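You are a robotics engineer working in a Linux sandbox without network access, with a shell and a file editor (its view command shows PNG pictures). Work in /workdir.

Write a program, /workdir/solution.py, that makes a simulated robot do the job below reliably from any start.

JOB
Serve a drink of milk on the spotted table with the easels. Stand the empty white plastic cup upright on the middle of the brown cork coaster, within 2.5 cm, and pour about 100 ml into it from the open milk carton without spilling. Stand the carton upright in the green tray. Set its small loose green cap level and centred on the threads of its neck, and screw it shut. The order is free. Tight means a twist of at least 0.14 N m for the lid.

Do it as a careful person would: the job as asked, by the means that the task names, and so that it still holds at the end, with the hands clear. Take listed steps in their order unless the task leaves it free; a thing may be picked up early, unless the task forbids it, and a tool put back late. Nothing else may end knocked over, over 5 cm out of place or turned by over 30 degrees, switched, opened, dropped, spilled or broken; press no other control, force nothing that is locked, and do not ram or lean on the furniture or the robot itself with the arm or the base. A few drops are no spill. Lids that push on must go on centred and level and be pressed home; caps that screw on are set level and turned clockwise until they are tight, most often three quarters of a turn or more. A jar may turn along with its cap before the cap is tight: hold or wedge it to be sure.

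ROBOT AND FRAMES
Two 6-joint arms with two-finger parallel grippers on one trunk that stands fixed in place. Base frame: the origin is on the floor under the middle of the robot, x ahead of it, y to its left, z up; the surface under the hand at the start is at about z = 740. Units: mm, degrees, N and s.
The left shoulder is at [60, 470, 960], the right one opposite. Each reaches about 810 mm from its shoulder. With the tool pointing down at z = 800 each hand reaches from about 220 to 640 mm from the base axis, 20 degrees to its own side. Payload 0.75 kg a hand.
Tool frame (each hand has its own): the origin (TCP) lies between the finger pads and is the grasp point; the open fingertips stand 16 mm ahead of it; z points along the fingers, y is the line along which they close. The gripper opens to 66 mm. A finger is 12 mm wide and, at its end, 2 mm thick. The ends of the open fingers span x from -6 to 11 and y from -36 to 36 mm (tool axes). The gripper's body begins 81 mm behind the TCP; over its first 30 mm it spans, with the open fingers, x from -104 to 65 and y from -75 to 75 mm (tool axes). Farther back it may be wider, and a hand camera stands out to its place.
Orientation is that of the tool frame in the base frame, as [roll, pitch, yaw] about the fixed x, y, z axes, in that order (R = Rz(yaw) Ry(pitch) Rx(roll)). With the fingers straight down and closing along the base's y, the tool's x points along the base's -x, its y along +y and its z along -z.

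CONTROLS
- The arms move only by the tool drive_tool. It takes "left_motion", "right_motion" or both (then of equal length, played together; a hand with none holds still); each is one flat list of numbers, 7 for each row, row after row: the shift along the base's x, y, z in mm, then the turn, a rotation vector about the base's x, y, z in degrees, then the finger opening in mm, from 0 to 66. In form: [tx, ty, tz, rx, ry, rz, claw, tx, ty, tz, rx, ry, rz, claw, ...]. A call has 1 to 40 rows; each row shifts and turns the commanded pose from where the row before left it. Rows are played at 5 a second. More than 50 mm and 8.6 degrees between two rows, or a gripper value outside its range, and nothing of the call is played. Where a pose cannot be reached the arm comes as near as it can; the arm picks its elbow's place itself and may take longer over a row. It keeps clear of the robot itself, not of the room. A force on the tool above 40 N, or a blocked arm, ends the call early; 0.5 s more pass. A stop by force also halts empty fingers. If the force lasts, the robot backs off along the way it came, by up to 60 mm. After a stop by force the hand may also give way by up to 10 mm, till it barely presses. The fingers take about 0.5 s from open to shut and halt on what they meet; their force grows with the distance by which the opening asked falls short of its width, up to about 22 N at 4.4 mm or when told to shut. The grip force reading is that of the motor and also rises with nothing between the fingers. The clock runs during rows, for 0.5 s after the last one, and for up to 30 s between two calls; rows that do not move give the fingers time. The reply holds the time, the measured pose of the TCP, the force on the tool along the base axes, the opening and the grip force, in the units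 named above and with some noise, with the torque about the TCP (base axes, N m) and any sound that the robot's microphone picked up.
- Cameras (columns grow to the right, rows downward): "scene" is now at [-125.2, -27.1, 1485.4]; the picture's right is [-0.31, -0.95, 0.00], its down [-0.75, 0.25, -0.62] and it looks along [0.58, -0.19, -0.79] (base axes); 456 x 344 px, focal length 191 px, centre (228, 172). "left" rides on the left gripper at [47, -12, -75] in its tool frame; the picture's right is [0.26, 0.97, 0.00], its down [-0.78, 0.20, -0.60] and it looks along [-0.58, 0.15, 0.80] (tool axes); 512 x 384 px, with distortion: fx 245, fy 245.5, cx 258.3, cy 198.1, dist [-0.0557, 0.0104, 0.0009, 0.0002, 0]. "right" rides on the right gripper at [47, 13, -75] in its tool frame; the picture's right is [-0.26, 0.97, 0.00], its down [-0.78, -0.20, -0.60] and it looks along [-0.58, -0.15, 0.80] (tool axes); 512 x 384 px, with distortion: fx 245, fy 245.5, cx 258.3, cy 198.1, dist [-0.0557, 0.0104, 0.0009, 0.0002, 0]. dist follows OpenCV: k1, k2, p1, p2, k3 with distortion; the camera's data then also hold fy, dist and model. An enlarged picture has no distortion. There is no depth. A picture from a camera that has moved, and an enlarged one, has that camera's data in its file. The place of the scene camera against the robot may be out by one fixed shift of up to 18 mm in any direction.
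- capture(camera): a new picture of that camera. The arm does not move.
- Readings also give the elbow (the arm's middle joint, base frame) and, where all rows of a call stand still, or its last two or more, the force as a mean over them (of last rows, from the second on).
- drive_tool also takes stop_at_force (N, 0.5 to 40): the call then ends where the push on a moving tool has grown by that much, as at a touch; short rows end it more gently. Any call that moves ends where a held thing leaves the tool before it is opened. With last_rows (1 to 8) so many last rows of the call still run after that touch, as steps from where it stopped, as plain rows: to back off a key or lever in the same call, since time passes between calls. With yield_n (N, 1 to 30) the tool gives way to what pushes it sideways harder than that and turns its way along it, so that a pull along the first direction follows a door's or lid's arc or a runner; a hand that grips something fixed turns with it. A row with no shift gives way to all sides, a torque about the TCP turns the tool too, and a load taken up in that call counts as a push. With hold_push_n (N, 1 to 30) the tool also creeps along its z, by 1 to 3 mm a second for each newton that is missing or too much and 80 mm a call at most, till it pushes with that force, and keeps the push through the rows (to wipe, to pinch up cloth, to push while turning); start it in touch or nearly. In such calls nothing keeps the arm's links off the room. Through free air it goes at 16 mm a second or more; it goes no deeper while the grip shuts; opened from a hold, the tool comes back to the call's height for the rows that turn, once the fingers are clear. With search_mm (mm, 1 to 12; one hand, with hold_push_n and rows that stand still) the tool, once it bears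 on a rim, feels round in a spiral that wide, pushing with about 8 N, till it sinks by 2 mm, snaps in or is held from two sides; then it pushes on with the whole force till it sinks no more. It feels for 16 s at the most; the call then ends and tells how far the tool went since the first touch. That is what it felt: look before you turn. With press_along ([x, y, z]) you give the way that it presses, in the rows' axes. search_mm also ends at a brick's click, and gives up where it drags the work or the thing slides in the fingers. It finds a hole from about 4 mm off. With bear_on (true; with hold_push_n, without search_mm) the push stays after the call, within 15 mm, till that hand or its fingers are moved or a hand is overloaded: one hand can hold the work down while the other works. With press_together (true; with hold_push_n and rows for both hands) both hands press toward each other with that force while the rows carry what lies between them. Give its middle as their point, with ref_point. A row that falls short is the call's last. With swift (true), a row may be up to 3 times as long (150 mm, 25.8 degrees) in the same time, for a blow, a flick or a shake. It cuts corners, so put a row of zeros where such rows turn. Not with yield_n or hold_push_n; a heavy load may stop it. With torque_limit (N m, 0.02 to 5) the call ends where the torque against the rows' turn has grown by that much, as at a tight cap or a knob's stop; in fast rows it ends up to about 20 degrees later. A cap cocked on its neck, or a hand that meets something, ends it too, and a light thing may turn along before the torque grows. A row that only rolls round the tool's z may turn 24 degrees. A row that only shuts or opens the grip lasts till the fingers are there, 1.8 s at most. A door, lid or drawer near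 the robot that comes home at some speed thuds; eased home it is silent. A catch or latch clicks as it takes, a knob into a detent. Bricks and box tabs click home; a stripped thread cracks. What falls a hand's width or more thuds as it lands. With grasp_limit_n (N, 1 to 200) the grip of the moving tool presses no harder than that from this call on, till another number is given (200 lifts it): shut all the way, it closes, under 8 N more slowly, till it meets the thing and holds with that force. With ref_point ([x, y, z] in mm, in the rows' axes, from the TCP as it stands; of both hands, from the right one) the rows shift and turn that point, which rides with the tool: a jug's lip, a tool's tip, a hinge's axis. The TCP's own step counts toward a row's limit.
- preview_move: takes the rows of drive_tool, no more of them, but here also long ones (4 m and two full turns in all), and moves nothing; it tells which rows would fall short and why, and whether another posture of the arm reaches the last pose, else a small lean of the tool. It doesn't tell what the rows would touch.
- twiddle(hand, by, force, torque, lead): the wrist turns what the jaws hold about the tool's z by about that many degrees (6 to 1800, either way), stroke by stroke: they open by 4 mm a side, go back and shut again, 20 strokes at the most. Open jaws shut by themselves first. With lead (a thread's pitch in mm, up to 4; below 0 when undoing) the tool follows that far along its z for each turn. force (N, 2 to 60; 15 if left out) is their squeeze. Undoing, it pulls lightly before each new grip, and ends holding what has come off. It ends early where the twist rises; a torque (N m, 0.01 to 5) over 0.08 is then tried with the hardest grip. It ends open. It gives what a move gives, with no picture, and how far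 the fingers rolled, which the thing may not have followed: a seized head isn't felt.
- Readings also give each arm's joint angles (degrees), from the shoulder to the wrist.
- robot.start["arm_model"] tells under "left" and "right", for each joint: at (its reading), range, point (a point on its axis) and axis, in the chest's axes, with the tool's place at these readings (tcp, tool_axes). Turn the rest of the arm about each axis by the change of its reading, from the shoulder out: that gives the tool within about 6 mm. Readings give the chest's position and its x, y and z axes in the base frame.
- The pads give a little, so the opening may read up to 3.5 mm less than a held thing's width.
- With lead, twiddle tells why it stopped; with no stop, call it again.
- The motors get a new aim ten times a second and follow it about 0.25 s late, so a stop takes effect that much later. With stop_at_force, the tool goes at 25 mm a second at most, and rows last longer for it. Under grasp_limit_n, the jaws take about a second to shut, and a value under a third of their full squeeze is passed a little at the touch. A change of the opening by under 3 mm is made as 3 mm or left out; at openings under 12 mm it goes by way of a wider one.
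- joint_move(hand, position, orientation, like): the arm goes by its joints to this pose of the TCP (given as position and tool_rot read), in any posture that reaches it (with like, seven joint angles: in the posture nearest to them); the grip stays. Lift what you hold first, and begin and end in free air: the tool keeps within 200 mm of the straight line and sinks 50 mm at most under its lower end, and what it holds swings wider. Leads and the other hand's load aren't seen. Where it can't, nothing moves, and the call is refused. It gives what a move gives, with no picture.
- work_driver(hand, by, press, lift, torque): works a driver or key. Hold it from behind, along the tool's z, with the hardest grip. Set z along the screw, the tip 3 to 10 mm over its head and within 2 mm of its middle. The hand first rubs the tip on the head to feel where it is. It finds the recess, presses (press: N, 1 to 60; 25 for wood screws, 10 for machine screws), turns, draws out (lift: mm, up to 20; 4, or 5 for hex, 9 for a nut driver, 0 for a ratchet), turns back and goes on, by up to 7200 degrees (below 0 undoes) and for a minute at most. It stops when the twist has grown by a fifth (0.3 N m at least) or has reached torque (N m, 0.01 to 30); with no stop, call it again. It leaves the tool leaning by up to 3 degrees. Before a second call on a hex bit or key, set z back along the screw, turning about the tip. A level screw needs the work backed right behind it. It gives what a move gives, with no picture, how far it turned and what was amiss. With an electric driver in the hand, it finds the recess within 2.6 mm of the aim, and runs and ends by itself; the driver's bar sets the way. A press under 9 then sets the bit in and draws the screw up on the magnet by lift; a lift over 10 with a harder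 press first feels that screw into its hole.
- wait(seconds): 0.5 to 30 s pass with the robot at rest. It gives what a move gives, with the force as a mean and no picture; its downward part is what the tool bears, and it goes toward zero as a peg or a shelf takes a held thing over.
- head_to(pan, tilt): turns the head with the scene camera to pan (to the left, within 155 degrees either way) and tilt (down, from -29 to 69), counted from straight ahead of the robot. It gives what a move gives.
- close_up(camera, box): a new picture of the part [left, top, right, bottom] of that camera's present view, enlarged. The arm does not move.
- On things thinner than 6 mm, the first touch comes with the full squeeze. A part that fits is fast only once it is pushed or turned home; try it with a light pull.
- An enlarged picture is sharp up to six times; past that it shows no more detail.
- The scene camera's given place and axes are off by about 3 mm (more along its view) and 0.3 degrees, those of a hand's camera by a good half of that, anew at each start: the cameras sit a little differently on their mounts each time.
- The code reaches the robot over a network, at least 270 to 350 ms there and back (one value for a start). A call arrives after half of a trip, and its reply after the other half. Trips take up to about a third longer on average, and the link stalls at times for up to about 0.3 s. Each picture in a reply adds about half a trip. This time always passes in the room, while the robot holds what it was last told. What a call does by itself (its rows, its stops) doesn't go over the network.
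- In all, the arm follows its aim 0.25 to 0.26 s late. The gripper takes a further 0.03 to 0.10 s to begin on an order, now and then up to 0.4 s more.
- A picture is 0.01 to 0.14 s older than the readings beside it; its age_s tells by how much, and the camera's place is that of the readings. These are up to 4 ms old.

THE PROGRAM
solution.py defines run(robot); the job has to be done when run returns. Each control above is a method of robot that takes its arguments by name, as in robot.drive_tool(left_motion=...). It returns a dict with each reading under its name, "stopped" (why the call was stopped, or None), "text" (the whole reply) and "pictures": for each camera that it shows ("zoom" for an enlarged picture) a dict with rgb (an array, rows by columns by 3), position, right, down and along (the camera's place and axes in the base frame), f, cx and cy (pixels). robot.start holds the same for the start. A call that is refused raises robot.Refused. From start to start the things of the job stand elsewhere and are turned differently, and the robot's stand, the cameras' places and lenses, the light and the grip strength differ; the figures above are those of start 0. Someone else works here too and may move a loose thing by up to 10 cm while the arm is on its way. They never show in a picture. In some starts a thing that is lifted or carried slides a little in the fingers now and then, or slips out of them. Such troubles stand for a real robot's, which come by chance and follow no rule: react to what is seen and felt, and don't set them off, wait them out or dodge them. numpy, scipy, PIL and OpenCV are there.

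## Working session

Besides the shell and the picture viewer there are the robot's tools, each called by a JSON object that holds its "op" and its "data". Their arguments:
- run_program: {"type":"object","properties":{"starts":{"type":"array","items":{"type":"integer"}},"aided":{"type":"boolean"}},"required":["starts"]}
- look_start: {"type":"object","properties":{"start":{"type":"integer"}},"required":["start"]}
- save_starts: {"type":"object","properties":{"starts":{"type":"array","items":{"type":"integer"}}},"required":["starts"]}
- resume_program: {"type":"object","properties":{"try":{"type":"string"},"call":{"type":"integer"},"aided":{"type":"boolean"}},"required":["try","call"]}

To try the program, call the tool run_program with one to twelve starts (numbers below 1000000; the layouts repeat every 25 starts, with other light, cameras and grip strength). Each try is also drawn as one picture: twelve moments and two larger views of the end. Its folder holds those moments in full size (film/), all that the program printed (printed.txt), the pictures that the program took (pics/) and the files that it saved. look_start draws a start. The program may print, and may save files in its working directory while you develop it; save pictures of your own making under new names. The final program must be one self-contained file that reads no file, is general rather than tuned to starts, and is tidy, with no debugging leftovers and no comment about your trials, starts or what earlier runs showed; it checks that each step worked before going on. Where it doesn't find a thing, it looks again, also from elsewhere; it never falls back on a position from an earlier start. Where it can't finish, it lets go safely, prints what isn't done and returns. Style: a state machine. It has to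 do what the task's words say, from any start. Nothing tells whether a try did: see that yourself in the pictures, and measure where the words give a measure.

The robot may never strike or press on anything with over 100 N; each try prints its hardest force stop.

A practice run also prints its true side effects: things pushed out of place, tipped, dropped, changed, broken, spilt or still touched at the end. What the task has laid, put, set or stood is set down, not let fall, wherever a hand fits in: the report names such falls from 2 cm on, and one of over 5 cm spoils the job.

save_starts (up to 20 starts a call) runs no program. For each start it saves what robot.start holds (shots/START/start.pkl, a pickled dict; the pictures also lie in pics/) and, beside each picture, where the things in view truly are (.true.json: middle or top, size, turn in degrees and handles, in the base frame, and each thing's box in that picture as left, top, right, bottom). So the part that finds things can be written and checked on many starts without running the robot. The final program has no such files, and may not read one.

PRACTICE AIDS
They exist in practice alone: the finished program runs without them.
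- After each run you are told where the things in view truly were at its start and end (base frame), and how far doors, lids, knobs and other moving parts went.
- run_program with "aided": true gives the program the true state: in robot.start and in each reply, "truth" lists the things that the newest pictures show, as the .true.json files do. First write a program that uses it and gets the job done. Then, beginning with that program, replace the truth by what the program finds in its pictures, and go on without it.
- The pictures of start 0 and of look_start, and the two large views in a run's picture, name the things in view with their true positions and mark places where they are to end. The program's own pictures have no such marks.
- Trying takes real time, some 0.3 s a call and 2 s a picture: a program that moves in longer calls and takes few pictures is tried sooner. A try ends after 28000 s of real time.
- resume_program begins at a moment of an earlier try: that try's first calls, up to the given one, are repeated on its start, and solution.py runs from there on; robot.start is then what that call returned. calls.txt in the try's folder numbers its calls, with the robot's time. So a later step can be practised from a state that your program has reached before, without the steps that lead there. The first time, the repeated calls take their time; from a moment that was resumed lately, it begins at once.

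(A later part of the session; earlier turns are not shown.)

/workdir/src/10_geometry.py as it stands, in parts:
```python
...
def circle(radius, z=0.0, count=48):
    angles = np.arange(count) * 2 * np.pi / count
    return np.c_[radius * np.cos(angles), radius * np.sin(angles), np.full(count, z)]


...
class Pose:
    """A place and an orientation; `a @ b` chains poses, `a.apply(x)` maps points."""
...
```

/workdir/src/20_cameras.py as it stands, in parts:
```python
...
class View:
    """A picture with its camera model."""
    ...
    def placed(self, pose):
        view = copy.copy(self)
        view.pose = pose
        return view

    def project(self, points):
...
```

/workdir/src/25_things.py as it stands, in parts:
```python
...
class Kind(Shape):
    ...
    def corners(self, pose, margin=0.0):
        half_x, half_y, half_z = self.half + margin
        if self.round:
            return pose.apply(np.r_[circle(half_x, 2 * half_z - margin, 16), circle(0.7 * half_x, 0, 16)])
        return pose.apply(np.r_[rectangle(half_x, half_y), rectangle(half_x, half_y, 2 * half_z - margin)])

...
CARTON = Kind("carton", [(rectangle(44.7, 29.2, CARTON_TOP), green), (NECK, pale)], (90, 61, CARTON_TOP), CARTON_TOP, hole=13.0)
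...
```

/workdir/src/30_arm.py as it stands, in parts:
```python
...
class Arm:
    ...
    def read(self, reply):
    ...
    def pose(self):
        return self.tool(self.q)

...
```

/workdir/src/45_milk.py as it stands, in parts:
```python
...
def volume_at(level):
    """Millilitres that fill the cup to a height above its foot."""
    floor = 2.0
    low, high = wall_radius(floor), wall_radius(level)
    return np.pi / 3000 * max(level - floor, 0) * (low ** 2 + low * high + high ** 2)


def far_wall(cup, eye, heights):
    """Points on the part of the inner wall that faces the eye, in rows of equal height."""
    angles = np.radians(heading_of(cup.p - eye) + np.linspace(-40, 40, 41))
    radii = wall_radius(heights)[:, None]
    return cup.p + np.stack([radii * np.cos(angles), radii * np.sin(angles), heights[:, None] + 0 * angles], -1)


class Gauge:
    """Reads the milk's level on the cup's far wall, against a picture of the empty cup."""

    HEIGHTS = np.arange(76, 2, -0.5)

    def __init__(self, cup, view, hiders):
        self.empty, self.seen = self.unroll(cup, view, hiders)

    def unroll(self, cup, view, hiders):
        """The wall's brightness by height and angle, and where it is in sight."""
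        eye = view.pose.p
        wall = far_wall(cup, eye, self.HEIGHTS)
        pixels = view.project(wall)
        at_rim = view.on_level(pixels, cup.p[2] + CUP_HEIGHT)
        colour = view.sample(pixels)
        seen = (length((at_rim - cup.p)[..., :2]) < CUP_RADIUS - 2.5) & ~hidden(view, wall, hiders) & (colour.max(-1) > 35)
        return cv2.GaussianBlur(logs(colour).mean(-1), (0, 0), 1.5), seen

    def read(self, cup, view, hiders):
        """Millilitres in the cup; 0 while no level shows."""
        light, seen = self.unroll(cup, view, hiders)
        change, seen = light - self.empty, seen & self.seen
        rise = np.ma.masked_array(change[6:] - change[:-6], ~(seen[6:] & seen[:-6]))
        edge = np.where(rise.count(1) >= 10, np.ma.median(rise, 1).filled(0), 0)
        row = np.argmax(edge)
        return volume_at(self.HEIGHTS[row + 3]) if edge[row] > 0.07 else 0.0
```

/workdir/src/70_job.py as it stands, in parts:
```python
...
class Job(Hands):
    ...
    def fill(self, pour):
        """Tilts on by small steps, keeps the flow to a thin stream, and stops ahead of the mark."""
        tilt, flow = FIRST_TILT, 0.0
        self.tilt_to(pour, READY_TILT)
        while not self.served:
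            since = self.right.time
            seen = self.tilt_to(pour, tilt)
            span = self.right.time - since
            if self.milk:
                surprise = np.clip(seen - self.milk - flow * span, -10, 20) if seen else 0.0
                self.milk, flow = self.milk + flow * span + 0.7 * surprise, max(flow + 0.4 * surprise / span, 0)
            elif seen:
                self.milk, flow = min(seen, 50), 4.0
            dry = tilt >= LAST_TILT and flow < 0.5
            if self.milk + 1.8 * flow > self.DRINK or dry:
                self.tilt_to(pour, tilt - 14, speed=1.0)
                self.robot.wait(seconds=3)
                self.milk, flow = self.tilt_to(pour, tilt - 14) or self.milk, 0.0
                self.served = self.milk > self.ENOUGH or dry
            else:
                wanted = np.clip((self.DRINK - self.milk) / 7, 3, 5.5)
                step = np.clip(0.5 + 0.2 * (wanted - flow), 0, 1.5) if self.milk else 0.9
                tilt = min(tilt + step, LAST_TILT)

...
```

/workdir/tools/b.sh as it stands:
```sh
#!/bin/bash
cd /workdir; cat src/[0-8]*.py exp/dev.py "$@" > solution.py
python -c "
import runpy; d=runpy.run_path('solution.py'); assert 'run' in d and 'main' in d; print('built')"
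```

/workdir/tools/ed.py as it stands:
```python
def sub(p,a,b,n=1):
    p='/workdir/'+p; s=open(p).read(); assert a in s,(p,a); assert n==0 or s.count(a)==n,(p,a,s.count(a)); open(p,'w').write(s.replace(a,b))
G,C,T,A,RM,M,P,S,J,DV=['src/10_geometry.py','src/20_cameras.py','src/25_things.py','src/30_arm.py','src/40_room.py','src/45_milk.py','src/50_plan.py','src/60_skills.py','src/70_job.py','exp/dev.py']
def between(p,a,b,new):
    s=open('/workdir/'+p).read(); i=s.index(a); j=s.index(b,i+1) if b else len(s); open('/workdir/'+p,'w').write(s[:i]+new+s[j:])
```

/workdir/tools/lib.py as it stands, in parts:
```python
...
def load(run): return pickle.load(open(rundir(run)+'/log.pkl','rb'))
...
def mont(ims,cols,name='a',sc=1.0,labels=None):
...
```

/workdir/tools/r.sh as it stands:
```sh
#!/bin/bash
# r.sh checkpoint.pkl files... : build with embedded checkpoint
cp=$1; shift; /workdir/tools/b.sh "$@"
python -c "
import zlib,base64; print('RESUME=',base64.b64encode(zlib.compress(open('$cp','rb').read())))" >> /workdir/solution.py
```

View /workdir/view/a.png

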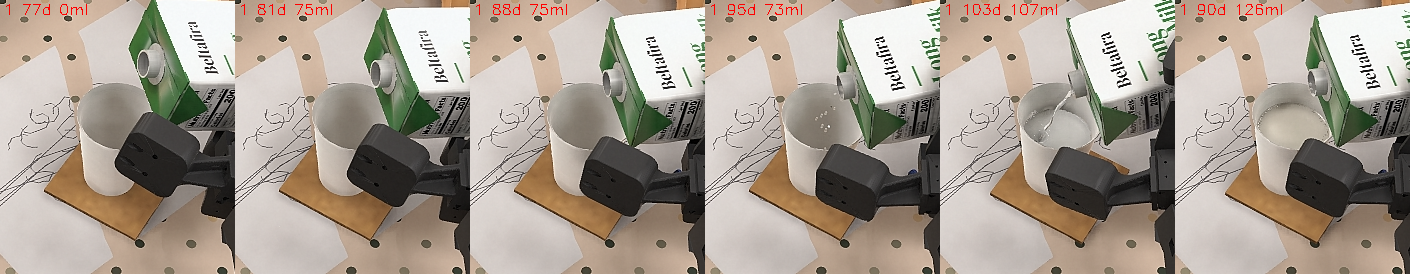

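```bash
cd /workdir && cat tools/lib.py; sed -n 1,200p src/20_cameras.py
```

```text
import glob,pickle,sys,time,json
for _f in sorted(glob.glob('/workdir/src/[0-8]*.py')): exec(compile(open(_f).read(),_f,'exec'))
np.set_printoptions(precision=2,suppress=True,linewidth=200)
def rundir(run): return sorted(glob.glob(f"/workdir/runs/{run}*"))[0]
def load(run): return pickle.load(open(rundir(run)+'/log.pkl','rb'))
def pics(L):
    out=[]
    for i,e in enumerate(L):
        if e[0]=='start':
            for c,p in e[1]['pictures'].items(): out.append((i,'start',c,p,e[1]))
        elif e[0]!='cmd':
            for c,p in e[3].get('pictures',{}).items(): out.append((i,e[1],c if c!='zoom' else 'zoom_'+e[2]['camera'],p,e[4] or e[3]))
    return out
def mont(ims,cols,name='a',sc=1.0,labels=None):
    ims=[cv2.resize(np.clip(i,0,255).astype('u1')[...,::-1] if i.ndim==3 else cv2.cvtColor(np.clip(i,0,255).astype('u1'),cv2.COLOR_GRAY2BGR),None,fx=sc,fy=sc,interpolation=cv2.INTER_AREA if sc<1 else cv2.INTER_CUBIC) for i in ims]
    h=max(i.shape[0] for i in ims);w=max(i.shape[1] for i in ims); rows=(len(ims)+cols-1)//cols
    M=np.zeros((rows*h,cols*w,3),np.uint8)
    for k,i in enumerate(ims):
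        i=i.copy()
        if labels: cv2.putText(i,str(labels[k]),(3,14),0,0.5,(0,0,255),1)
        M[k//cols*h:k//cols*h+i.shape[0],k%cols*w:k%cols*w+i.shape[1]]=i
    cv2.imwrite(f'/workdir/view/{name}.png',M)

# ---------------------------------------------------------------- cameras and the cloth

class View:
    """A picture with its camera model."""

    def __init__(self, picture):
        self.rgb = np.ascontiguousarray(picture["rgb"], np.uint8)
        u, _, v = np.linalg.svd(np.array([picture["right"], picture["down"], picture["along"]], float).T)
        self.pose = Pose(picture["position"], u @ v)
        self.focal = np.array([picture["f"], picture.get("fy", picture["f"])], float)
        self.centre = np.array([picture["cx"], picture["cy"]], float) - 0.5
        self.dist = np.array(picture["dist"], float) if "dist" in picture else None
        self.size = np.array(self.rgb.shape[1::-1])

    def placed(self, pose):
        view = copy.copy(self)
        view.pose = pose
        return view

    def project(self, points):
        d = self.pose.local(points)
        depth = np.maximum(d[..., 2], 1e-3)
        x, y = d[..., 0] / depth, d[..., 1] / depth
        if self.dist is not None:
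            k1, k2, p1, p2, k3 = self.dist
            r2 = np.minimum(x * x + y * y, 3.0)
            gain = 1 + r2 * (k1 + r2 * (k2 + r2 * k3))
            skew_x, skew_y = np.clip(x, -2, 2), np.clip(y, -2, 2)
            x, y = (x * gain + 2 * p1 * skew_x * skew_y + p2 * (r2 + 2 * skew_x ** 2),
                    y * gain + 2 * p2 * skew_x * skew_y + p1 * (r2 + 2 * skew_y ** 2))
        return np.clip(np.stack([x, y], -1) * self.focal + self.centre, -2e4, 2e4)

    def rays(self, pixels):
        flat = (np.asarray(pixels, float) - self.centre) / self.focal
        if self.dist is not None:
            flat = cv2.undistortPoints(flat.reshape(-1, 1, 2), np.eye(3), self.dist).reshape(flat.shape)
        return unit(np.concatenate([flat, np.ones(flat.shape[:-1] + (1,))], -1) @ self.pose.R.T)

    def on_level(self, pixels, z):
        rays = self.rays(pixels)
        return self.pose.p + rays * ((z - self.pose.p[2]) / rays[..., 2])[..., None]

    def shows(self, pixels, margin=1):
        return np.all((pixels >= margin) & (pixels <= self.size - 1 - margin), -1)

    def box(self, point, radius):
        """The part of the picture, in its own shape, that holds a ball round the point."""
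        depth = max(self.pose.local(point)[2], radius)
        half = self.size / 2 * np.clip(2 * radius * self.focal[0] / depth / self.size[1], 1 / 6, 1)
        middle = np.clip(self.project(point), half, self.size - half)
        return [int(round(x)) for x in (*(middle - half), *(middle + half))]

    def sample(self, pixels):
        grid = np.asarray(pixels, np.float32)
        return cv2.remap(self.rgb.astype(np.float32), grid[..., 0], grid[..., 1], cv2.INTER_LINEAR,
                         borderMode=cv2.BORDER_REPLICATE)

    def from_above(self, low, high, z, step):
        """The level z as a map: colours, the points they belong to, and where the picture covers it."""
        x, y = np.meshgrid(np.arange(low[0], high[0], step), np.arange(low[1], high[1], step), indexing="ij")
        points = np.stack([x, y, np.full(x.shape, float(z))], -1)
        pixels = self.project(points)
        return self.sample(pixels), points, self.shows(pixels)


def disc(radius):
    return cv2.getStructuringElement(cv2.MORPH_ELLIPSE, (2 * radius + 1, 2 * radius + 1))


class Cloth:
    """The tablecloth's lattice of spots. The spots' differing shades tell one from the other."""

    CELL = 43.7 * np.array([[0.0, 1.0], [0.6, 0.5]])
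    INDEX = np.linalg.inv(CELL)

    def __init__(self):
        self.origin = None
        self.known = []

    @staticmethod
    def spots(view):
        """Rays to the spots in a picture."""
        step = 1.25
        colour, points, covered = view.from_above((100, -800), (900, 800), TABLE, step)
        colour = cv2.GaussianBlur(colour, (0, 0), 0.8)
        red = colour[..., 0]
        dark = 1 - red / np.maximum(cv2.morphologyEx(red, cv2.MORPH_CLOSE, disc(7)), 1)
        _, _, stats, centres = cv2.connectedComponentsWithStats(((dark > 0.15) & covered).astype(np.uint8))
        rows, cols = np.mgrid[-9:10, -9:10]
        radius = np.hypot(rows, cols)
        ring, core = (radius > 6.5) & (radius < 9), radius < 6.5
        found = []
        for stat, centre in zip(stats[1:], centres[1:]):
            col, row = np.round(centre).astype(int)
            patch = np.s_[row - 9:row + 10, col - 9:col + 10]
            if not 12 < stat[4] < 130 or max(stat[2:4]) > 17 or min(row, col) < 9:
                continue
            if covered[patch].shape != ring.shape or not covered[patch][ring].all():
                continue
            around = colour[patch][ring]
            r, g, b = around.mean(0)
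            if around[:, 0].min() < 0.72 * r or r < 55 or b < 0.6 * r or g > 1.1 * r:
                continue
            depth = dark[patch] * core
            weight = np.maximum(depth - 0.4 * depth.max(), 0)
            found.append(points[row, col] + step * np.array([(weight * rows).sum(), (weight * cols).sum(), 0]) / weight.sum())
        return unit(np.reshape(found, (-1, 3)) - view.pose.p)

    @classmethod
    def nearest(cls, points):
        """Indices of the lattice nodes nearest to points."""
        corners = np.floor(points @ cls.INDEX)[:, None] + np.array([[0, 0], [0, 1], [1, 0], [1, 1]])
        best = np.argmin(length(corners @ cls.CELL - points[:, None]), 1)
        return corners[np.arange(len(points)), best]

    @classmethod
    def fit(cls, rays, height, doubt):
        """Turn, place (up to a lattice step) and height of a camera, and how well they are known."""
        def ground(x):
            d = rays @ turn(x[3:]).T
            return x[:2] - d[:, :2] / d[:, 2:] * x[2]

        angles = np.linspace(-doubt, doubt, 2 * int(max(doubt, 2.5) + 0.5) + 1)
        turns = np.stack(np.meshgrid(angles, angles, angles), -1).reshape(-1, 3)
        d = np.einsum("nij,kj->nki", turn(turns), rays)
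        phase = -d[..., :2] / d[..., 2:] @ (2 * np.pi * np.c_[cls.INDEX, cls.INDEX.sum(1)])
        guesses = []
        for h in height + height * np.linspace(-0.036, 0.036, 7):
            waves = np.exp(1j * (phase * h).astype(np.float32)).sum(1)
            strength = np.abs(waves).sum(1)
            for i in np.argsort(-strength)[:2]:
                guesses.append((strength[i], np.r_[-np.angle(waves[i, :2]) / (2 * np.pi) @ cls.CELL, h, turns[i]]))
        best = None
        for _, x in sorted(guesses, key=lambda guess: -guess[0])[:4]:
            for scale in (3.0, 1.5, 0.7, 0.4):
                nodes = cls.nearest(ground(x))
                result = least_squares(lambda x: (ground(x) - nodes @ cls.CELL).ravel(), x,
                                       loss="cauchy", f_scale=scale, max_nfev=15)
                x = result.x
            miss = length(result.fun.reshape(-1, 2))
            score = np.exp(-miss ** 2 / 2).sum()
            if best is None or score > best[0]:
                spread = 0.2 * np.linalg.inv(result.jac.T @ result.jac + 1e-6 * np.eye(6))
                best = score, x, spread, np.sum(miss < 1.2)
        return best[1:]

    def shades(self, view):
        """Brightness of each spot against the cloth round it; nan where it is hidden."""
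        nodes = self.origin + np.mgrid[-35:20, 0:36].reshape(2, -1).T @ self.CELL
        pixels = view.project(np.c_[nodes, np.full(len(nodes), TABLE)][:, None] + np.r_[[[0, 0, 0]], circle(10, 0, 8)])
        red = view.sample(pixels)[..., 0]
        around = red[:, 1:].mean(1)
        plain = view.shows(pixels).all(1) & (red[:, 1:].min(1) > 0.8 * around) & (around > 70)
        return np.where(plain, red[:, 0] / np.maximum(around, 1), np.nan)

    def likeness(self, views, camera):
        total = 0.0
        for seen in (self.shades(view.placed(camera)) for view in views):
            for known in self.known:
                both = np.isfinite(seen + known)
                if both.sum() > 10:
                    total += np.corrcoef(seen[both], known[both])[0, 1] * both.sum() / 10
        return total

    def locate(self, views, doubt, reach):
        """True pose and covariance of the camera that took the views, or None if the spots don't tell.

        The views' own pose may be out by `doubt` degrees and by `reach` mm. The first camera fixes the frame.
        """
        guess = views[0].pose
        rays = np.concatenate([self.spots(view) for view in views])
        if len(rays) < 10:
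            return None
        x, spread, agreeing = self.fit(rays, guess.p[2] - TABLE, doubt)
        if agreeing < max(10, 0.35 * len(rays)) or length(x[3:]) > 2 * doubt + 1:
            return None
        R = turn(x[3:]) @ guess.R
        if self.origin is None:
            self.origin = guess.p[:2] - x[:2]
            self.known = [self.shades(view.placed(Pose((*guess.p[:2], TABLE + x[2]), R))) for view in views]
        steps = self.nearest((guess.p[:2] - self.origin - x[:2])[None]) + np.mgrid[-2:3, -2:3].reshape(2, -1).T
        cameras = [Pose((*place, TABLE + x[2]), R) for place in self.origin + x[:2] + steps @ self.CELL
                   if length(place - guess.p[:2]) < reach]
        if len(cameras) > 1:
            scores = [self.likeness(views, camera) - (2 * length((camera.p - guess.p)[:2]) / reach) ** 2 / 2 for camera in cameras]
            second, best = np.argsort(scores)[-2:]
            cameras = [cameras[best]] if scores[best] - scores[second] > 1.5 else []
        return (cameras[0], spread) if cameras else None
```

```bash
cd /workdir && cat src/25_things.py; ls runs
```

```text
# ---------------------------------------------------------------- finding things

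def logs(rgb):
    return np.log(rgb + 8.0)


def green(rgb):
    light = logs(rgb)
    return np.clip((light[..., 1] - np.maximum(light[..., 0], light[..., 2])) / 0.3, 0, 1)


def pale(rgb):
    return 1 - green(rgb)


def brown(rgb):
    light = logs(rgb)
    return np.clip((light[..., 0] - light[..., 2] - 0.38) / 0.3, 0, 1) * (rgb[..., 0] > rgb[..., 1])


def black(rgb):
    return -rgb.max(-1) / 150


def silhouette(corners, view, pose):
    """Points along the outline of a convex body, in its own frame, and the outward normals across the sight lines."""
    hull = cv2.convexHull(view.project(pose.apply(corners)).astype(np.float32), returnPoints=False)[:, 0]
    points, tangents = [], []
    for start, end in zip(corners[hull], corners[np.roll(hull, -1)]):
        count = int(length(end - start) / 2.5) + 1
        points.append(start + (np.arange(count) + 0.5)[:, None] / count * (end - start))
        tangents.append(np.tile(end - start, (count, 1)))
    points = np.concatenate(points)
    return points, unit(np.cross(np.concatenate(tangents) @ pose.R.T, pose.apply(points) - view.pose.p))


def trace(view, points, normals, shade, reach):
    """How far out the edge lies across each outline point, how strong it is, and whether that place is in view.

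    The edge is the steepest change of colour near to where `shade` falls; with no shade, anywhere.
    """
    pixel = np.mean(length(points - view.pose.p)) / view.focal[0]
    reach = max(reach, 1.5 * pixel)
    step = max(pixel / 2, reach / 20)
    offsets = step * np.arange(-int(reach / step) - 4, int(reach / step) + 5)
    pixels = view.project(points[:, None] + offsets[:, None] * normals[:, None])
    colour = cv2.GaussianBlur(view.sample(pixels), (5, 3), 1.0, sigmaY=0.7)
    steep = strength = length(colour[:, :-4] - colour[:, 4:]) / 45
    if shade is not None:
        strength = ndimage.maximum_filter1d(shade(colour[:, :-4]) - shade(colour[:, 4:]), 7, axis=1)
        steep = steep * np.maximum(strength, 0)
    offsets, rows = offsets[2:-2], np.arange(len(points))
    peak = 1 + np.argmax((steep * np.exp(-0.5 * (offsets / reach) ** 2))[:, 1:-1], 1)
    before, at, after = (steep[rows, peak + i] for i in (-1, 0, 1))
    finer = np.clip(0.5 * (after - before) / np.maximum(2 * at - before - after, 1e-6), -1, 1)
    return offsets[peak] + step * finer, strength[rows, peak], view.shows(pixels).all(1) & ((colour.max(2).min(1) > 38) | (shade is black))


def hidden(view, points, hiders):
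    """Which points lie behind any of the convex bodies that are given by their corners."""
    pixels = view.project(points)
    behind = np.zeros(pixels.shape[:-1], bool)
    for corners in hiders:
        hull = cv2.convexHull(view.project(corners).astype(np.float32))[:, 0]
        edges = np.roll(hull, -1, 0) - hull
        inward = np.c_[-edges[:, 1], edges[:, 0]]
        behind |= np.all(pixels @ inward.T > np.sum(hull * inward, 1), -1)
    return behind


def plan_view(views, z, hiders=(), step=2.0):
    """The work area at one level, seen from above: colours, their points, and where anything is known."""
    maps = [view.from_above((160, -520), (760, 520), z, step) for view in views]
    colour, points, known = np.zeros_like(maps[0][0]), maps[0][1], np.zeros_like(maps[0][2])
    for view, (part, _, covered) in zip(views, maps):
        covered = covered & ~hidden(view, points, hiders) & ((part.max(-1) > 75) | (green(part) > 0.5) | ~known)
        colour[covered] = part[covered]
        known |= covered
    return colour, points, known & ((colour.max(-1) > 75) | (green(colour) > 0.5))


class Shape:
    """A thing's convex parts, each with the shade that tells it from what lies round it."""

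    def __init__(self, *parts):
        self.parts = parts

    def fit(self, pose, views, doubt=(5, 5, 0, 0, 0, 5), reaches=(6, 4, 2.5, 1.5, 1.5), hiders=()):
        """The pose at which the outlines lie on the pictures' edges, and the share of them that does.

        `doubt` tells how far the given pose may be out, along and about its own axes.
        """
        start, share = pose, 0.0
        axes = np.kron(np.eye(2), pose.R)
        stiffness = axes @ np.diag(1 / np.maximum(np.array(doubt, float), 1e-3) ** 2) @ axes.T
        for reach in reaches:
            rows, misses, grains, total, visible = [], [], [], 0, 0
            for view in views:
                for corners, shade in self.parts:
                    points, normals = silhouette(corners, view, pose)
                    points = pose.apply(points)
                    miss, strength, shown = trace(view, points, normals, shade, reach)
                    shown &= ~hidden(view, points, hiders)
                    good = shown & (strength > 0.15)
                    rows.append(np.c_[normals, np.radians(np.cross(points - pose.p, normals))][good])
                    misses.append(miss[good])
                    grains.append(np.maximum(length(points[good] - view.pose.p) / view.focal[0], 1.0))
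                    total, visible = total + len(points), visible + shown.sum()
            rows, misses, grains = map(np.concatenate, (rows, misses, grains))
            change = np.zeros(6)
            for _ in range(6):
                weights = 1 / (1 + ((misses - rows @ change) / (0.35 * reach * grains)) ** 2) ** 2
                change = np.linalg.solve(rows.T * weights @ rows + stiffness,
                                         rows.T * weights @ misses + stiffness @ pose.gap(start))
            pose = pose.shifted(change[:3]).turned(change[3:])
            share = np.sum(np.abs(misses - rows @ change) < 0.8 * grains) / max(visible, 0.7 * total)
        return pose, share

    def refit(self, pose, views, doubt, hiders=()):
        """Fits a held thing, which may have slid down in the fingers."""
        fits = []
        for slide in (0, 6, 12, 20, 29):
            fitted, share = self.fit(pose.shifted(-slide * UP), views, doubt, hiders=hiders)
            fits.append((share - 0.1 * (slide > 0), fitted, share))
            if share > 0.6:
                break
        return max(fits, key=lambda fit: fit[0])[1:]


class Kind(Shape):
    """A thing that stands on the table: its outlines, its box, and its look from above at one level."""

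    def __init__(self, name, parts, size, level, round_=False, hole=0.0):
        super().__init__(*parts)
        self.name, self.level, self.round, self.hole = name, level, round_, hole
        self.half = np.array(size, float) / 2

    def corners(self, pose, margin=0.0):
        half_x, half_y, half_z = self.half + margin
        if self.round:
            return pose.apply(np.r_[circle(half_x, 2 * half_z - margin, 16), circle(0.7 * half_x, 0, 16)])
        return pose.apply(np.r_[rectangle(half_x, half_y), rectangle(half_x, half_y, 2 * half_z - margin)])

    def scores(self, colour, known, yaw):
        """How well the plan view, at each place, has the thing's colour inside its outline and not outside."""
        reach = int(length(self.half[:2]) / 2) + 8
        x, y = np.moveaxis(2.0 * np.moveaxis(np.mgrid[-reach:reach + 1, -reach:reach + 1], 0, -1) @ about_z(yaw)[:2, :2], -1, 0)
        radius = np.hypot(x, y)
        out = radius - self.half[0] if self.round else np.maximum(abs(x) - self.half[0], abs(y) - self.half[1])
        shade = self.parts[0][1]
        if shade is None:
            return rim_scores(colour, known, abs(out) < 1.5, np.arctan2(y, x))
        zones = [((out < -1) & (radius >= 1.4 * self.hole), 1.0), ((out > 3) & (out < 13), -1.0), (radius < self.hole, -0.6)]
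        zones = [(zone, weight) for zone, weight in zones if zone.any()]
        kernel = sum(weight * zone / zone.sum() for zone, weight in zones) / sum(abs(weight) for _, weight in zones)
        return cv2.filter2D((2 * shade(colour) - 1) * known, -1, kernel, borderType=cv2.BORDER_CONSTANT)

    def search(self, views, hiders, possible):
        """The best fitting pose at the `possible` places in the views and the share of its outline that is seen, or None."""
        colour, points, known = plan_view(views, TABLE + self.level, hiders)
        yaws = [0] if self.round else np.arange(0, 180, 7.5)
        scores = np.array([self.scores(colour, known, yaw) for yaw in yaws])
        best, found = scores.max(0) * possible(points), []
        for _ in range(3):
            row, col = np.unravel_index(np.argmax(best), best.shape)
            if best[row, col] < 0.3:
                break
            guess = standing(*points[row, col, :2], TABLE, yaws[np.argmax(scores[:, row, col])])
            showing = [view for view in views if view.shows(view.project(points[row, col]), -30)]
            pose, share = self.fit(guess, showing, hiders=hiders)
            found.append((best[row, col] + share, pose, share))
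            best[max(row - 15, 0):row + 16, max(col - 15, 0):col + 16] = 0
        return max(found, key=lambda option: option[0])[1:] if found else None


def rim_scores(colour, known, ring, angles):
    """How well the plan view's edges, at each place, run along a ring."""
    light = cv2.GaussianBlur(logs(colour), (0, 0), 0.7)
    slope = cv2.Sobel(light, -1, 0, 1) + 1j * cv2.Sobel(light, -1, 1, 0)
    edge = (slope ** 2).sum(-1) / ((abs(slope) ** 2).sum(-1) + 0.02) * cv2.erode(known.astype(np.uint8), disc(2))
    return sum(cv2.filter2D(part, -1, ring * wave(2 * angles) / ring.sum(), borderType=cv2.BORDER_CONSTANT)
               for part, wave in ((edge.real.astype(np.float32), np.cos), (edge.imag.astype(np.float32), np.sin)))


FLAP_TIP, CARTON_TOP, NECK_TOP, NECK_RADIUS, LIP_RADIUS = 163.5, 192.0, 203.5, 10.7, 9.25
CUP_HEIGHT, CUP_RADIUS, CUP_FOOT = 83.0, 35.0, 22.8
CAP_HEIGHT, TRAY_FLOOR, COASTER_HEIGHT = 11.0, 4.0, 4.0

NECK = np.r_[circle(16.2, CARTON_TOP + 0.8), circle(NECK_RADIUS, NECK_TOP)]
CARTON = Kind("carton", [(rectangle(44.7, 29.2, CARTON_TOP), green), (NECK, pale)], (90, 61, CARTON_TOP), CARTON_TOP, hole=13.0)
CUP = Kind("cup", [(circle(CUP_RADIUS, CUP_HEIGHT), None), (np.r_[circle(CUP_RADIUS, CUP_HEIGHT), circle(CUP_FOOT)], None)],
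           (70, 70, CUP_HEIGHT), CUP_HEIGHT, round_=True)
COASTER = Kind("coaster", [(np.r_[rectangle(44.7, 44.7), rectangle(44.7, 44.7, COASTER_HEIGHT)], brown)], (90, 90, 4), 3.0)
TRAY = Kind("tray", [(np.r_[rectangle(100, 80), rectangle(100, 80, 25)], green)], (204, 160, 25), 13.0)
CAP = Kind("cap", [(np.r_[circle(13.7, 0.7), circle(13.4, 8.5), circle(12.3, CAP_HEIGHT - 0.5)], green)], (28, 28, CAP_HEIGHT), 6.0, round_=True)
KINDS = CARTON, CUP, TRAY, COASTER, CAP
CARTON_BODY = Shape((np.r_[rectangle(44.7, 29.5, 5), rectangle(44.7, 29.5, CARTON_TOP)], None))
FINGERS = Shape(*[(np.array([[-1.7, 33.1, 16], [8.7, 33.1, 16], [11.5, 46.5, -4], [-8.5, 34.9, -4]]) * (1, side, 1), black)
                  for side in (1, -1)])


def flap_shift(view, carton):
    """How far below its place the tip of the green flap shows on the carton's near, narrow face; 0 if it is out of view."""
    heights = np.arange(65.0, CARTON_TOP)
    pixels = view.project(carton.apply([[(-45.5, y, z) for y in range(-5, 6)] for z in heights]))
    flap = ndimage.binary_opening(((green(view.sample(pixels)) > 0.5) & view.shows(pixels)).any(1), np.ones(4))
    return FLAP_TIP - heights[np.argmax(flap)] if flap.any() else 0.0


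def shows_cap(view, carton):
    """Whether the green cap, not the white neck, tops the carton."""
    return green(view.sample(view.project(carton.apply([circle(radius, NECK_TOP + 1) for radius in (4, 8)])))).mean() > 0.35


def find_easels(views, hiders=()):
    """The front and the two ends of each easel's ledge, as (x, least y, most y)."""
    colour, points, known = plan_view(views, TABLE + 35, hiders)
    wood = ((brown(colour) > 0.4) & known).astype(np.uint8)
    wood = cv2.morphologyEx(wood, cv2.MORPH_CLOSE, np.ones((1, 5), np.uint8))
    bars = cv2.morphologyEx(wood, cv2.MORPH_OPEN, np.ones((3, 70), np.uint8))
    count, labels = cv2.connectedComponents(bars)
    ledges = []
    for label in range(1, count):
        front = np.argmax((labels == label).any(1))
        band = (labels[front:front + 12] == label).any(0)
        runs, _ = ndimage.label(band | ~known[front:front + 12].any(0))
        ends = points[front, np.isin(runs, runs[band]), 1][[0, -1]]
        ledges.append((points[front, 0, 0], *ends))
    return [(x, low, high) for x, low, high in ledges
            if not any(other[0] < x and other[1] < (low + high) / 2 < other[2] for other in ledges)]
003_start0
004_start12
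005_start0
005_start16
005_start9
006_start9
007_start9
008_start9
010_start100
011_start0
012_start0
013_start0
014_start0
015_start0
016_start0
017_start0
018_start0
019_start0
020_start0
021_start0
022_start0
023_start0
024_start1
024_start12
024_start15
024_start2
024_start3
024_start8
025_start15
026_start8
027_start8
028_start0
028_start15
028_start8
029_start1
029_start12
029_start15
029_start2
029_start3
029_start8
030_start1
031_start8
032_start8
033_start1
033_start10
033_start15
033_start4
033_start5
033_start7
034_start1
```

```bash
cd /workdir && cat > tools/gv.py <<'E'
exec(open('/workdir/tools/lib.py').read())
def pours(run, base=None):
    L=load(run); B=load(base) if base else L
    sc=[e[3] for e in B if e[0]=='cmd' and e[1]=='scene']
    sc=Pose(*sc[0]); out=[]
    for e in L:
        if e[0]=='close_up': last=e[3]['pictures']['zoom']
        if e[0]=='cmd' and e[1]=='pour': out.append((View(last).placed(sc),Pose(e[3][0],e[3][1]),Pose(e[3][2]),e[3][3],e[2]))
    return out
if __name__=='__main__':
    P=pours(sys.argv[1],sys.argv[2]); idx=[int(x) for x in sys.argv[3:]]
    ims=[];un=[]
    g=Gauge(P[0][2],P[0][0],[CARTON.corners(P[0][1],3)])
    for i in idx:
        v,c,cup,ml,t=P[i]; im=v.rgb.copy()
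        w=v.project(far_wall(cup,v.pose.p,np.array([76,55,35,15.])))
        for p in w.reshape(-1,2)[::2]: cv2.circle(im,tuple(p.astype(int)),0,(255,0,0))
        ims.append(im[90:300,130:340]); l,s=g.unroll(cup,v,[CARTON.corners(c,3)])
        un.append(cv2.resize(np.hstack([(l-4.5)*250,128+(l-g.empty)*600*(s&g.seen)]),(210,210)))
    mont(ims+un,len(idx),sc=1.3)
E
python tools/gv.py 034_start1 033_start1 0 1 2 10 -4 -1
```

```text
(no output)
```

View /workdir/view/a.png

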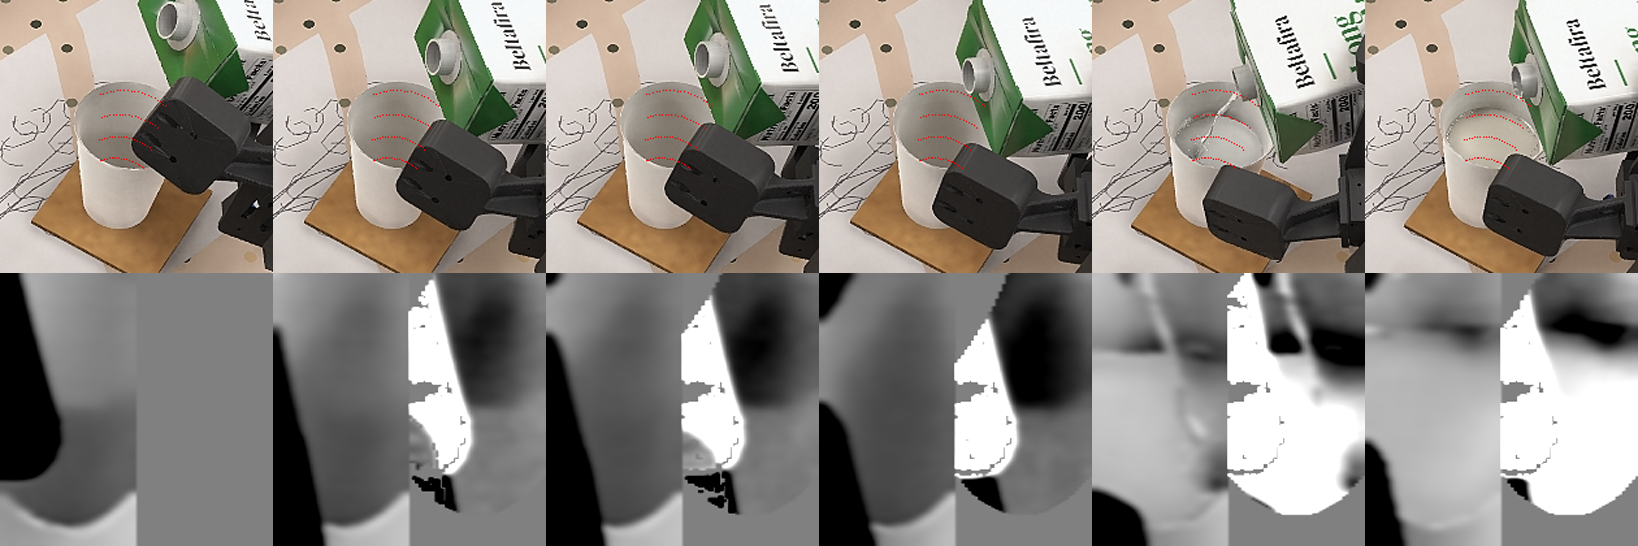

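```bash
cd /workdir && cat > tools/gall.py <<'E'
import sys; sys.path.insert(0,'/workdir/tools')
exec(open('/workdir/tools/gv.py').read().split("if __name__")[0])
import os
out={}
for d in sorted(glob.glob('/workdir/runs/0*')):
    run=os.path.basename(d)
    if run<sys.argv[1] or not os.path.exists(d+'/log.pkl'): continue
    try: L=load(run)
    except Exception as e: print(run,e); continue
    if not any(e[0]=='cmd' and e[1]=='pour' for e in L): continue
    base=run
    if not any(e[0]=='cmd' and e[1]=='scene' for e in L):
        c=[os.path.basename(x) for x in sorted(glob.glob('/workdir/runs/*_'+run.split('_')[1])) if os.path.basename(x)<run and os.path.exists(x+'/log.pkl')]
        c=[x for x in c if any(e[0]=='cmd' and e[1]=='scene' for e in load(x))]
        if not c: print('no base',run); continue
        base=c[-1]
    try: P=pours(run,base)
    except Exception as e: print(run,e); continue
    out[run]=[(v.rgb,v.focal,v.centre,v.pose.p,v.pose.R,c.p,c.R,cup.p,ml,t) for v,c,cup,ml,t in P]
    print(run,base,len(P))
old=pickle.load(open('/workdir/view/pours.pkl','rb')) if os.path.exists('/workdir/view/pours.pkl') else {}
pickle.dump({**old,**out},open('/workdir/view/pours.pkl','wb'))
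E
python tools/gall.py 017
```

```text
Traceback (most recent call last):
  File "/workdir/tools/gall.py", line 14, in <module>
    c=[x for x in c if any(e[0]=='cmd' and e[1]=='scene' for e in load(x))]
                       ~~~^^^^^^^^^^^^^^^^^^^^^^^^^^^^^^^^^^^^^^^^^^^^^^^^
  File "/workdir/tools/gall.py", line 14, in <genexpr>
    c=[x for x in c if any(e[0]=='cmd' and e[1]=='scene' for e in load(x))]
                           ~^^^
KeyError: 0
```

```bash
cd /workdir && sed -i "s/if any(e\[0\]=='cmd' and e\[1\]=='scene' for e in load(x))\]/if x>'017' and any(e[0]=='cmd' and e[1]=='scene' for e in load(x))]/" tools/gall.py && python tools/gall.py 017
```

```text
no base 020_start0
023_start0 023_start0 31
024_start2 024_start2 33
024_start8 024_start8 35
029_start1 029_start1 35
029_start12 029_start12 39
029_start15 029_start15 41
029_start2 029_start2 33
029_start3 029_start3 43
029_start8 029_start8 35
033_start1 033_start1 38
033_start10 033_start10 41
033_start15 033_start15 40
033_start5 033_start5 35
033_start7 033_start7 32
034_start1 033_start1 30
```

```bash
cd /workdir && cat > tools/ge.py <<'E'
exec(open('/workdir/tools/lib.py').read())
DATA=pickle.load(open('/workdir/view/pours.pkl','rb'))
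def frames(run):
    for rgb,f,c,p,R,cp,cR,cup,ml,t in DATA[run]:
        v=View.__new__(View); v.rgb,v.focal,v.centre,v.pose,v.dist,v.size=rgb,f,c,Pose(p,R),None,np.array(rgb.shape[1::-1])
        yield v,Pose(cp,cR),Pose(cup),ml,t
if __name__=='__main__':
    rows=[];lab=[]
    for run in DATA:
        if run[:3] in('023','024'): continue
        F=list(frames(run)); g=Gauge(F[0][2],F[0][0],[CARTON.corners(F[0][1],3)])
        cols=[]
        for v,c,cup,ml,t in F:
            l,s=g.unroll(cup,v,[CARTON.corners(c,3)])
            s&=l>np.log(80)
            m=np.ma.median(np.ma.masked_array(l,~s),1).filled(0)
            cols.append(m)
        M=np.array(cols).T; ref=np.median(M[M>0])
        im=np.clip(128+(M-ref)*330,0,255); im=cv2.resize(im,None,fx=8,fy=1.6,interpolation=cv2.INTER_NEAREST)
        im=np.repeat(im[...,None],3,2)
        for i,f in enumerate(F):
            if f[3]>0:
                h=np.interp(f[3],[volume_at(x) for x in range(2,80)],range(2,80)); cv2.circle(im,(i*8+4,int((76-h)*2*1.6)),1,(255,0,0),-1)
        rows.append(im);lab.append(run)
    mont(rows,4,labels=lab)
E
python tools/ge.py
```

```text
(no output)
```

View /workdir/view/a.png

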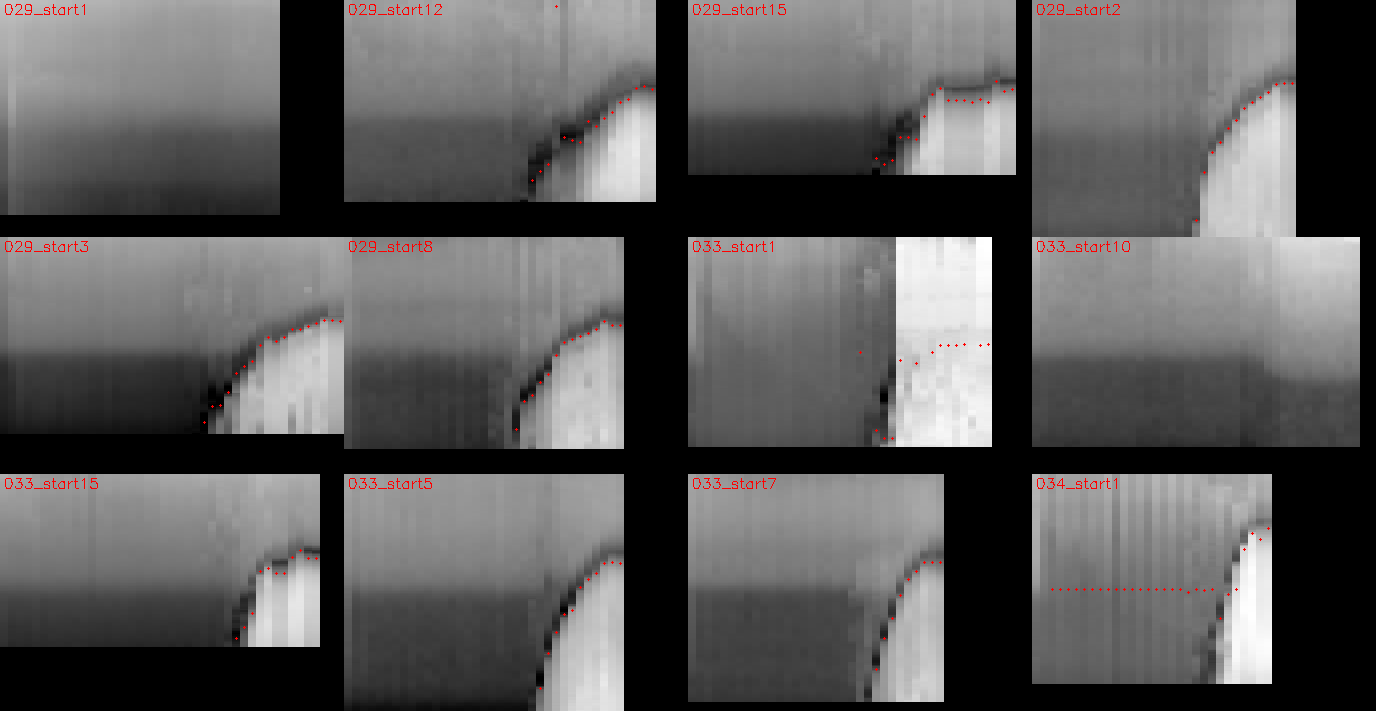

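```bash
cd /workdir && cat > /tmp/e.py <<'E'
exec(open('/workdir/tools/ed.py').read())
sub(M,'''        change, seen = light - self.empty, seen & self.seen
        rise = np.ma.masked_array(change[6:] - change[:-6], ~(seen[6:] & seen[:-6]))
''','''        rise = light[6:] - light[:-6] - np.maximum(self.empty[6:] - self.empty[:-6], 0) * (self.seen[6:] & self.seen[:-6])
        rise = np.ma.masked_array(rise, ~(seen[6:] & seen[:-6]))
''')
sub(M,'''    """Reads the milk's level on the cup's far wall, against a picture of the empty cup."""''','''    """Reads the milk's level on the cup's far wall: an edge, bright below, that the empty cup did not have."""''')
E
python /tmp/e.py; cat > /tmp/t.py <<'E'
exec(open('/workdir/tools/ge.py').read().split("if __name__")[0])
for run in DATA:
    F=list(frames(run)); g=Gauge(F[0][2],F[0][0],[CARTON.corners(F[0][1],3)])
    r=[(g.read(cup,v,[CARTON.corners(c,3)]),ml,c.tilt) for v,c,cup,ml,t in F]
    print(run,' '.join(f'{t:.0f}:{a:.0f}'+(f'/{b:.0f}' if abs(a-b)>2 else '') for a,b,t in r if a or b))
E
python /tmp/t.py
```

```text
023_start0 95:0/3 97:15 97:30 97:44 97:51 97:55 99:67 98:75 99:79/76 99:91 85:91 85:91
024_start2 96:4 96:19 97:30 97:49 97:57 98:60 99:64/69 98:79 99:85 98:86 100:80 100:98 84:93 86:94
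024_start8 97:28 96:37 96:43 98:52 99:67 98:78 98:85 98:85 98:86 99:89/91 99:94 99:98/101 86:97/94 85:98/94
029_start1 
029_start12 100:31 99:37 100:42 101:0/173 88:57/59 87:57 101:57 102:64/70 101:66 103:73 103:79 103:86 103:84/88 103:97 90:97 89:95
029_start15 100:45 99:0/40 100:45 101:59 101:59 102:57 103:81/74 102:91 102:97 102:86 87:88 87:88 101:88/85 102:89 103:98/85 103:102 90:94 89:95
029_start2 96:8 98:35 96:49 97:55 98:66 98:72 98:80 97:85 98:88 98:93 98:99 84:99 84:99
029_start3 102:0/28 101:37 102:38 103:47 104:60 103:64 104:70/68 105:80 105:85 105:84 105:86 105:93 106:93 106:95 107:98 107:101 93:101 93:99
029_start8 98:25 97:40 97:46 98:53 99:59 100:73 99:83 99:85 99:88 100:90 100:94 100:99 86:97 86:95
033_start1 95:0/75 96:24 98:18 99:18 101:0/69 103:0/67 105:0/75 107:0/80 107:0/80 108:0/80 109:0/81 96:0/80 96:0/81
033_start10 
033_start15 102:40 103:48 104:61/58 105:88 105:91 91:88 91:90/88 105:101 105:106 92:99 92:99
033_start5 98:12 98:32 99:45 99:57 100:60 100:75 101:83 101:88 102:95 88:97 88:95
033_start7 97:22 98:40 98:54 99:70 99:83 98:89 99:98 85:97 85:97
034_start1 78:0/75 79:0/75 79:0/75 79:0/75 80:0/75 81:0/75 81:0/75 83:0/75 83:0/75 86:0/75 86:0/75 88:0/75 89:0/75 90:0/75 91:0/75 92:0/75 94:0/75 95:0/73 96:0/75 98:0/74 99:0/75 100:54 101:72 103:95/75 103:114/107 104:123 89:123/116 90:126
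```

```bash
cd /workdir && cat > /tmp/e.py <<'E'
exec(open('/workdir/tools/ed.py').read())
sub(J,"self.milk, flow = min(seen, 50), 4.0","self.milk, flow = min(seen, 60), np.clip(seen / 7, 4, 8)")
E
python /tmp/e.py; tools/r.sh runs/033_start10/cp_86_pour.pkl
```

```text
built
```

{"op": "resume_program", "data": {"try": "033_start10", "call": 86, "aided": true}}

```text
start 10: the program ran to its end; ended at 615 s after 194 calls; force stops 0; side effects: spilled 47 ml or g; something was spilt; picture: runs/035_start10/film.png
truly, at the start (base frame, mm): plastic cup middle [537.0, -93.0, 782.0], turned -178.0 degrees; cork coaster back middle [388.0, -150.0, 742.0], turned 1.0 degrees; long life milk carton middle [323.0, -31.0, 842.0], turned -81.0 degrees; finished tray top [340.0, 140.0, 744.0], turned -90.0 degrees; finished work tray middle [340.0, 140.0, 752.0], turned -90.0 degrees; near table easel board middle [573.0, 278.0, 909.0], turned to 56.2 degrees (shut 20.0, open 80.0); pencil sketch middle [405.0, -125.0, 740.0], its own corners [[396.0, 57.0, 740.0], [231.0, -73.0, 740.0], [414.0, -307.0, 741.0], [579.0, -177.0, 740.0]], 100% lying open; flower painting middle [539.0, 328.0, 885.0], turned -90.0 degrees; lid middle [300.0, 270.0, 745.0], turned -180.0 degrees; coloured pencil middle [278.0, -249.0, 744.0], turned -160.0 degrees; far table easel board middle [543.0, -472.0, 909.0], turned to 56.2 degrees (shut 20.0, open 80.0); blank canvas middle [554.0, -482.0, 952.0], turned -90.0 degrees
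truly, at the end (base frame, mm): plastic cup middle [382.0, -207.0, 782.0], turned -142.0 degrees; cork coaster back middle [364.0, -115.0, 742.0], turned -26.0 degrees; long life milk carton middle [395.0, 3.0, 842.0], turned -151.0 degrees; finished tray top [340.0, 140.0, 744.0], turned -90.0 degrees; blank canvas middle [553.0, -482.0, 952.0], turned -90.0 degrees; far table easel board middle [543.0, -472.0, 909.0], turned to 56.2 degrees (shut 20.0, open 80.0); pencil sketch middle [365.0, -585.0, 740.0], its own corners [[465.0, -485.0, 740.0], [255.0, -496.0, 740.0], [265.0, -685.0, 740.0], [475.0, -674.0, 740.0]], 100% lying open; lid middle [300.0, 270.0, 745.0], turned -180.0 degrees; flower painting middle [539.0, 328.0, 885.0], turned -90.0 degrees; near table easel board middle [573.0, 278.0, 909.0], turned to 56.2 degrees (shut 20.0, open 80.0); far table easel stay middle [561.0, -472.0, 800.0], turned to 0.2 degrees (shut -45.0, open 60.0); finished work tray middle [340.0, 140.0, 752.0], turned -90.0 degrees
truly, parts that move: near table easel board turns from 20 (shut) to 80 (open) degrees: 56.2 at the start, 56.2 to 56.2 on the way, 56.2 at the end; far table easel board turns from 20 (shut) to 80 (open) degrees: 56.2 at the start, 56.2 to 56.2 on the way, 56.2 at the end; far table easel stay turns from -45 (shut) to 60 (open) degrees: 0.2 at the start, 0.2 to 0.2 on the way, 0.2 at the end
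pour h90 s0 m22
survey: the coaster can't be found
survey: the coaster can't be found
survey: the coaster can't be found
survey: the coaster can't be found
survey: the coaster can't be found
Not done: the cup is not on the coaster; the carton is not in the tray; the cap is not screwed on
calls 280 t 614.6 cpu 98
```

```bash
cd /workdir && tools/r.sh runs/033_start4/cp_67_take_carton.pkl
```

```text
built
```

{"op": "resume_program", "data": {"try": "033_start4", "call": 67, "aided": true}}

```text
start 4: the program ran to its end; ended at 735 s after 283 calls; force stops 0; side effects: none; picture: runs/036_start4/film.png
truly, at the start (base frame, mm): plastic cup middle [526.0, -126.0, 782.0], turned -43.0 degrees; cork coaster back middle [415.0, -107.0, 742.0], turned -88.0 degrees; long life milk carton middle [384.0, 17.0, 842.0], turned 65.0 degrees; finished tray top [390.0, 190.0, 744.0], turned -90.0 degrees; finished work tray middle [390.0, 190.0, 752.0], turned -90.0 degrees; coloured pencil middle [328.0, -199.0, 744.0], turned -160.0 degrees; lid middle [350.0, 320.0, 745.0], turned -180.0 degrees; pencil sketch middle [455.0, -75.0, 740.0], its own corners [[446.0, 107.0, 740.0], [281.0, -23.0, 740.0], [464.0, -257.0, 741.0], [629.0, -127.0, 740.0]], 100% lying open; near table easel board middle [623.0, 328.0, 909.0], turned to 56.2 degrees (shut 20.0, open 80.0); flower painting middle [589.0, 378.0, 885.0], turned -90.0 degrees
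truly, at the end (base frame, mm): plastic cup middle [416.0, -102.0, 786.0], turned -35.0 degrees; cork coaster back middle [415.0, -107.0, 742.0], turned -90.0 degrees; long life milk carton middle [359.0, 177.0, 845.0], turned 74.0 degrees; lid middle [359.0, 177.0, 945.0], turned -152.0 degrees; pencil sketch middle [415.0, -535.0, 740.0], its own corners [[515.0, -435.0, 740.0], [305.0, -446.0, 740.0], [315.0, -635.0, 740.0], [525.0, -624.0, 740.0]], 100% lying open; blank canvas middle [603.0, -432.0, 952.0], turned -90.0 degrees; far table easel board middle [593.0, -422.0, 909.0], turned to 56.2 degrees (shut 20.0, open 80.0); flower painting middle [589.0, 378.0, 885.0], turned -90.0 degrees; finished work tray middle [390.0, 189.0, 752.0], turned -90.0 degrees; near table easel board middle [623.0, 328.0, 909.0], turned to 56.2 degrees (shut 20.0, open 80.0); paint palette middle [400.0, -800.0, 745.0], turned -168.0 degrees
truly, parts that move: near table easel board turns from 20 (shut) to 80 (open) degrees: 56.2 at the start, 56.2 to 56.2 on the way, 56.2 at the end; far table easel board turns from 20 (shut) to 80 (open) degrees: 56.2 at the start, 56.2 to 56.2 on the way, 56.2 at the end; near table easel stay turns from -45 (shut) to 60 (open) degrees: 0.2 at the start, 0.2 to 0.2 on the way, 0.2 at the end
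pour: the carton did not come up with the hand
pour h100 s75 m12
Done: 110 ml served, carton shut and in the tray.
calls 350 t 731.8 cpu 87
```

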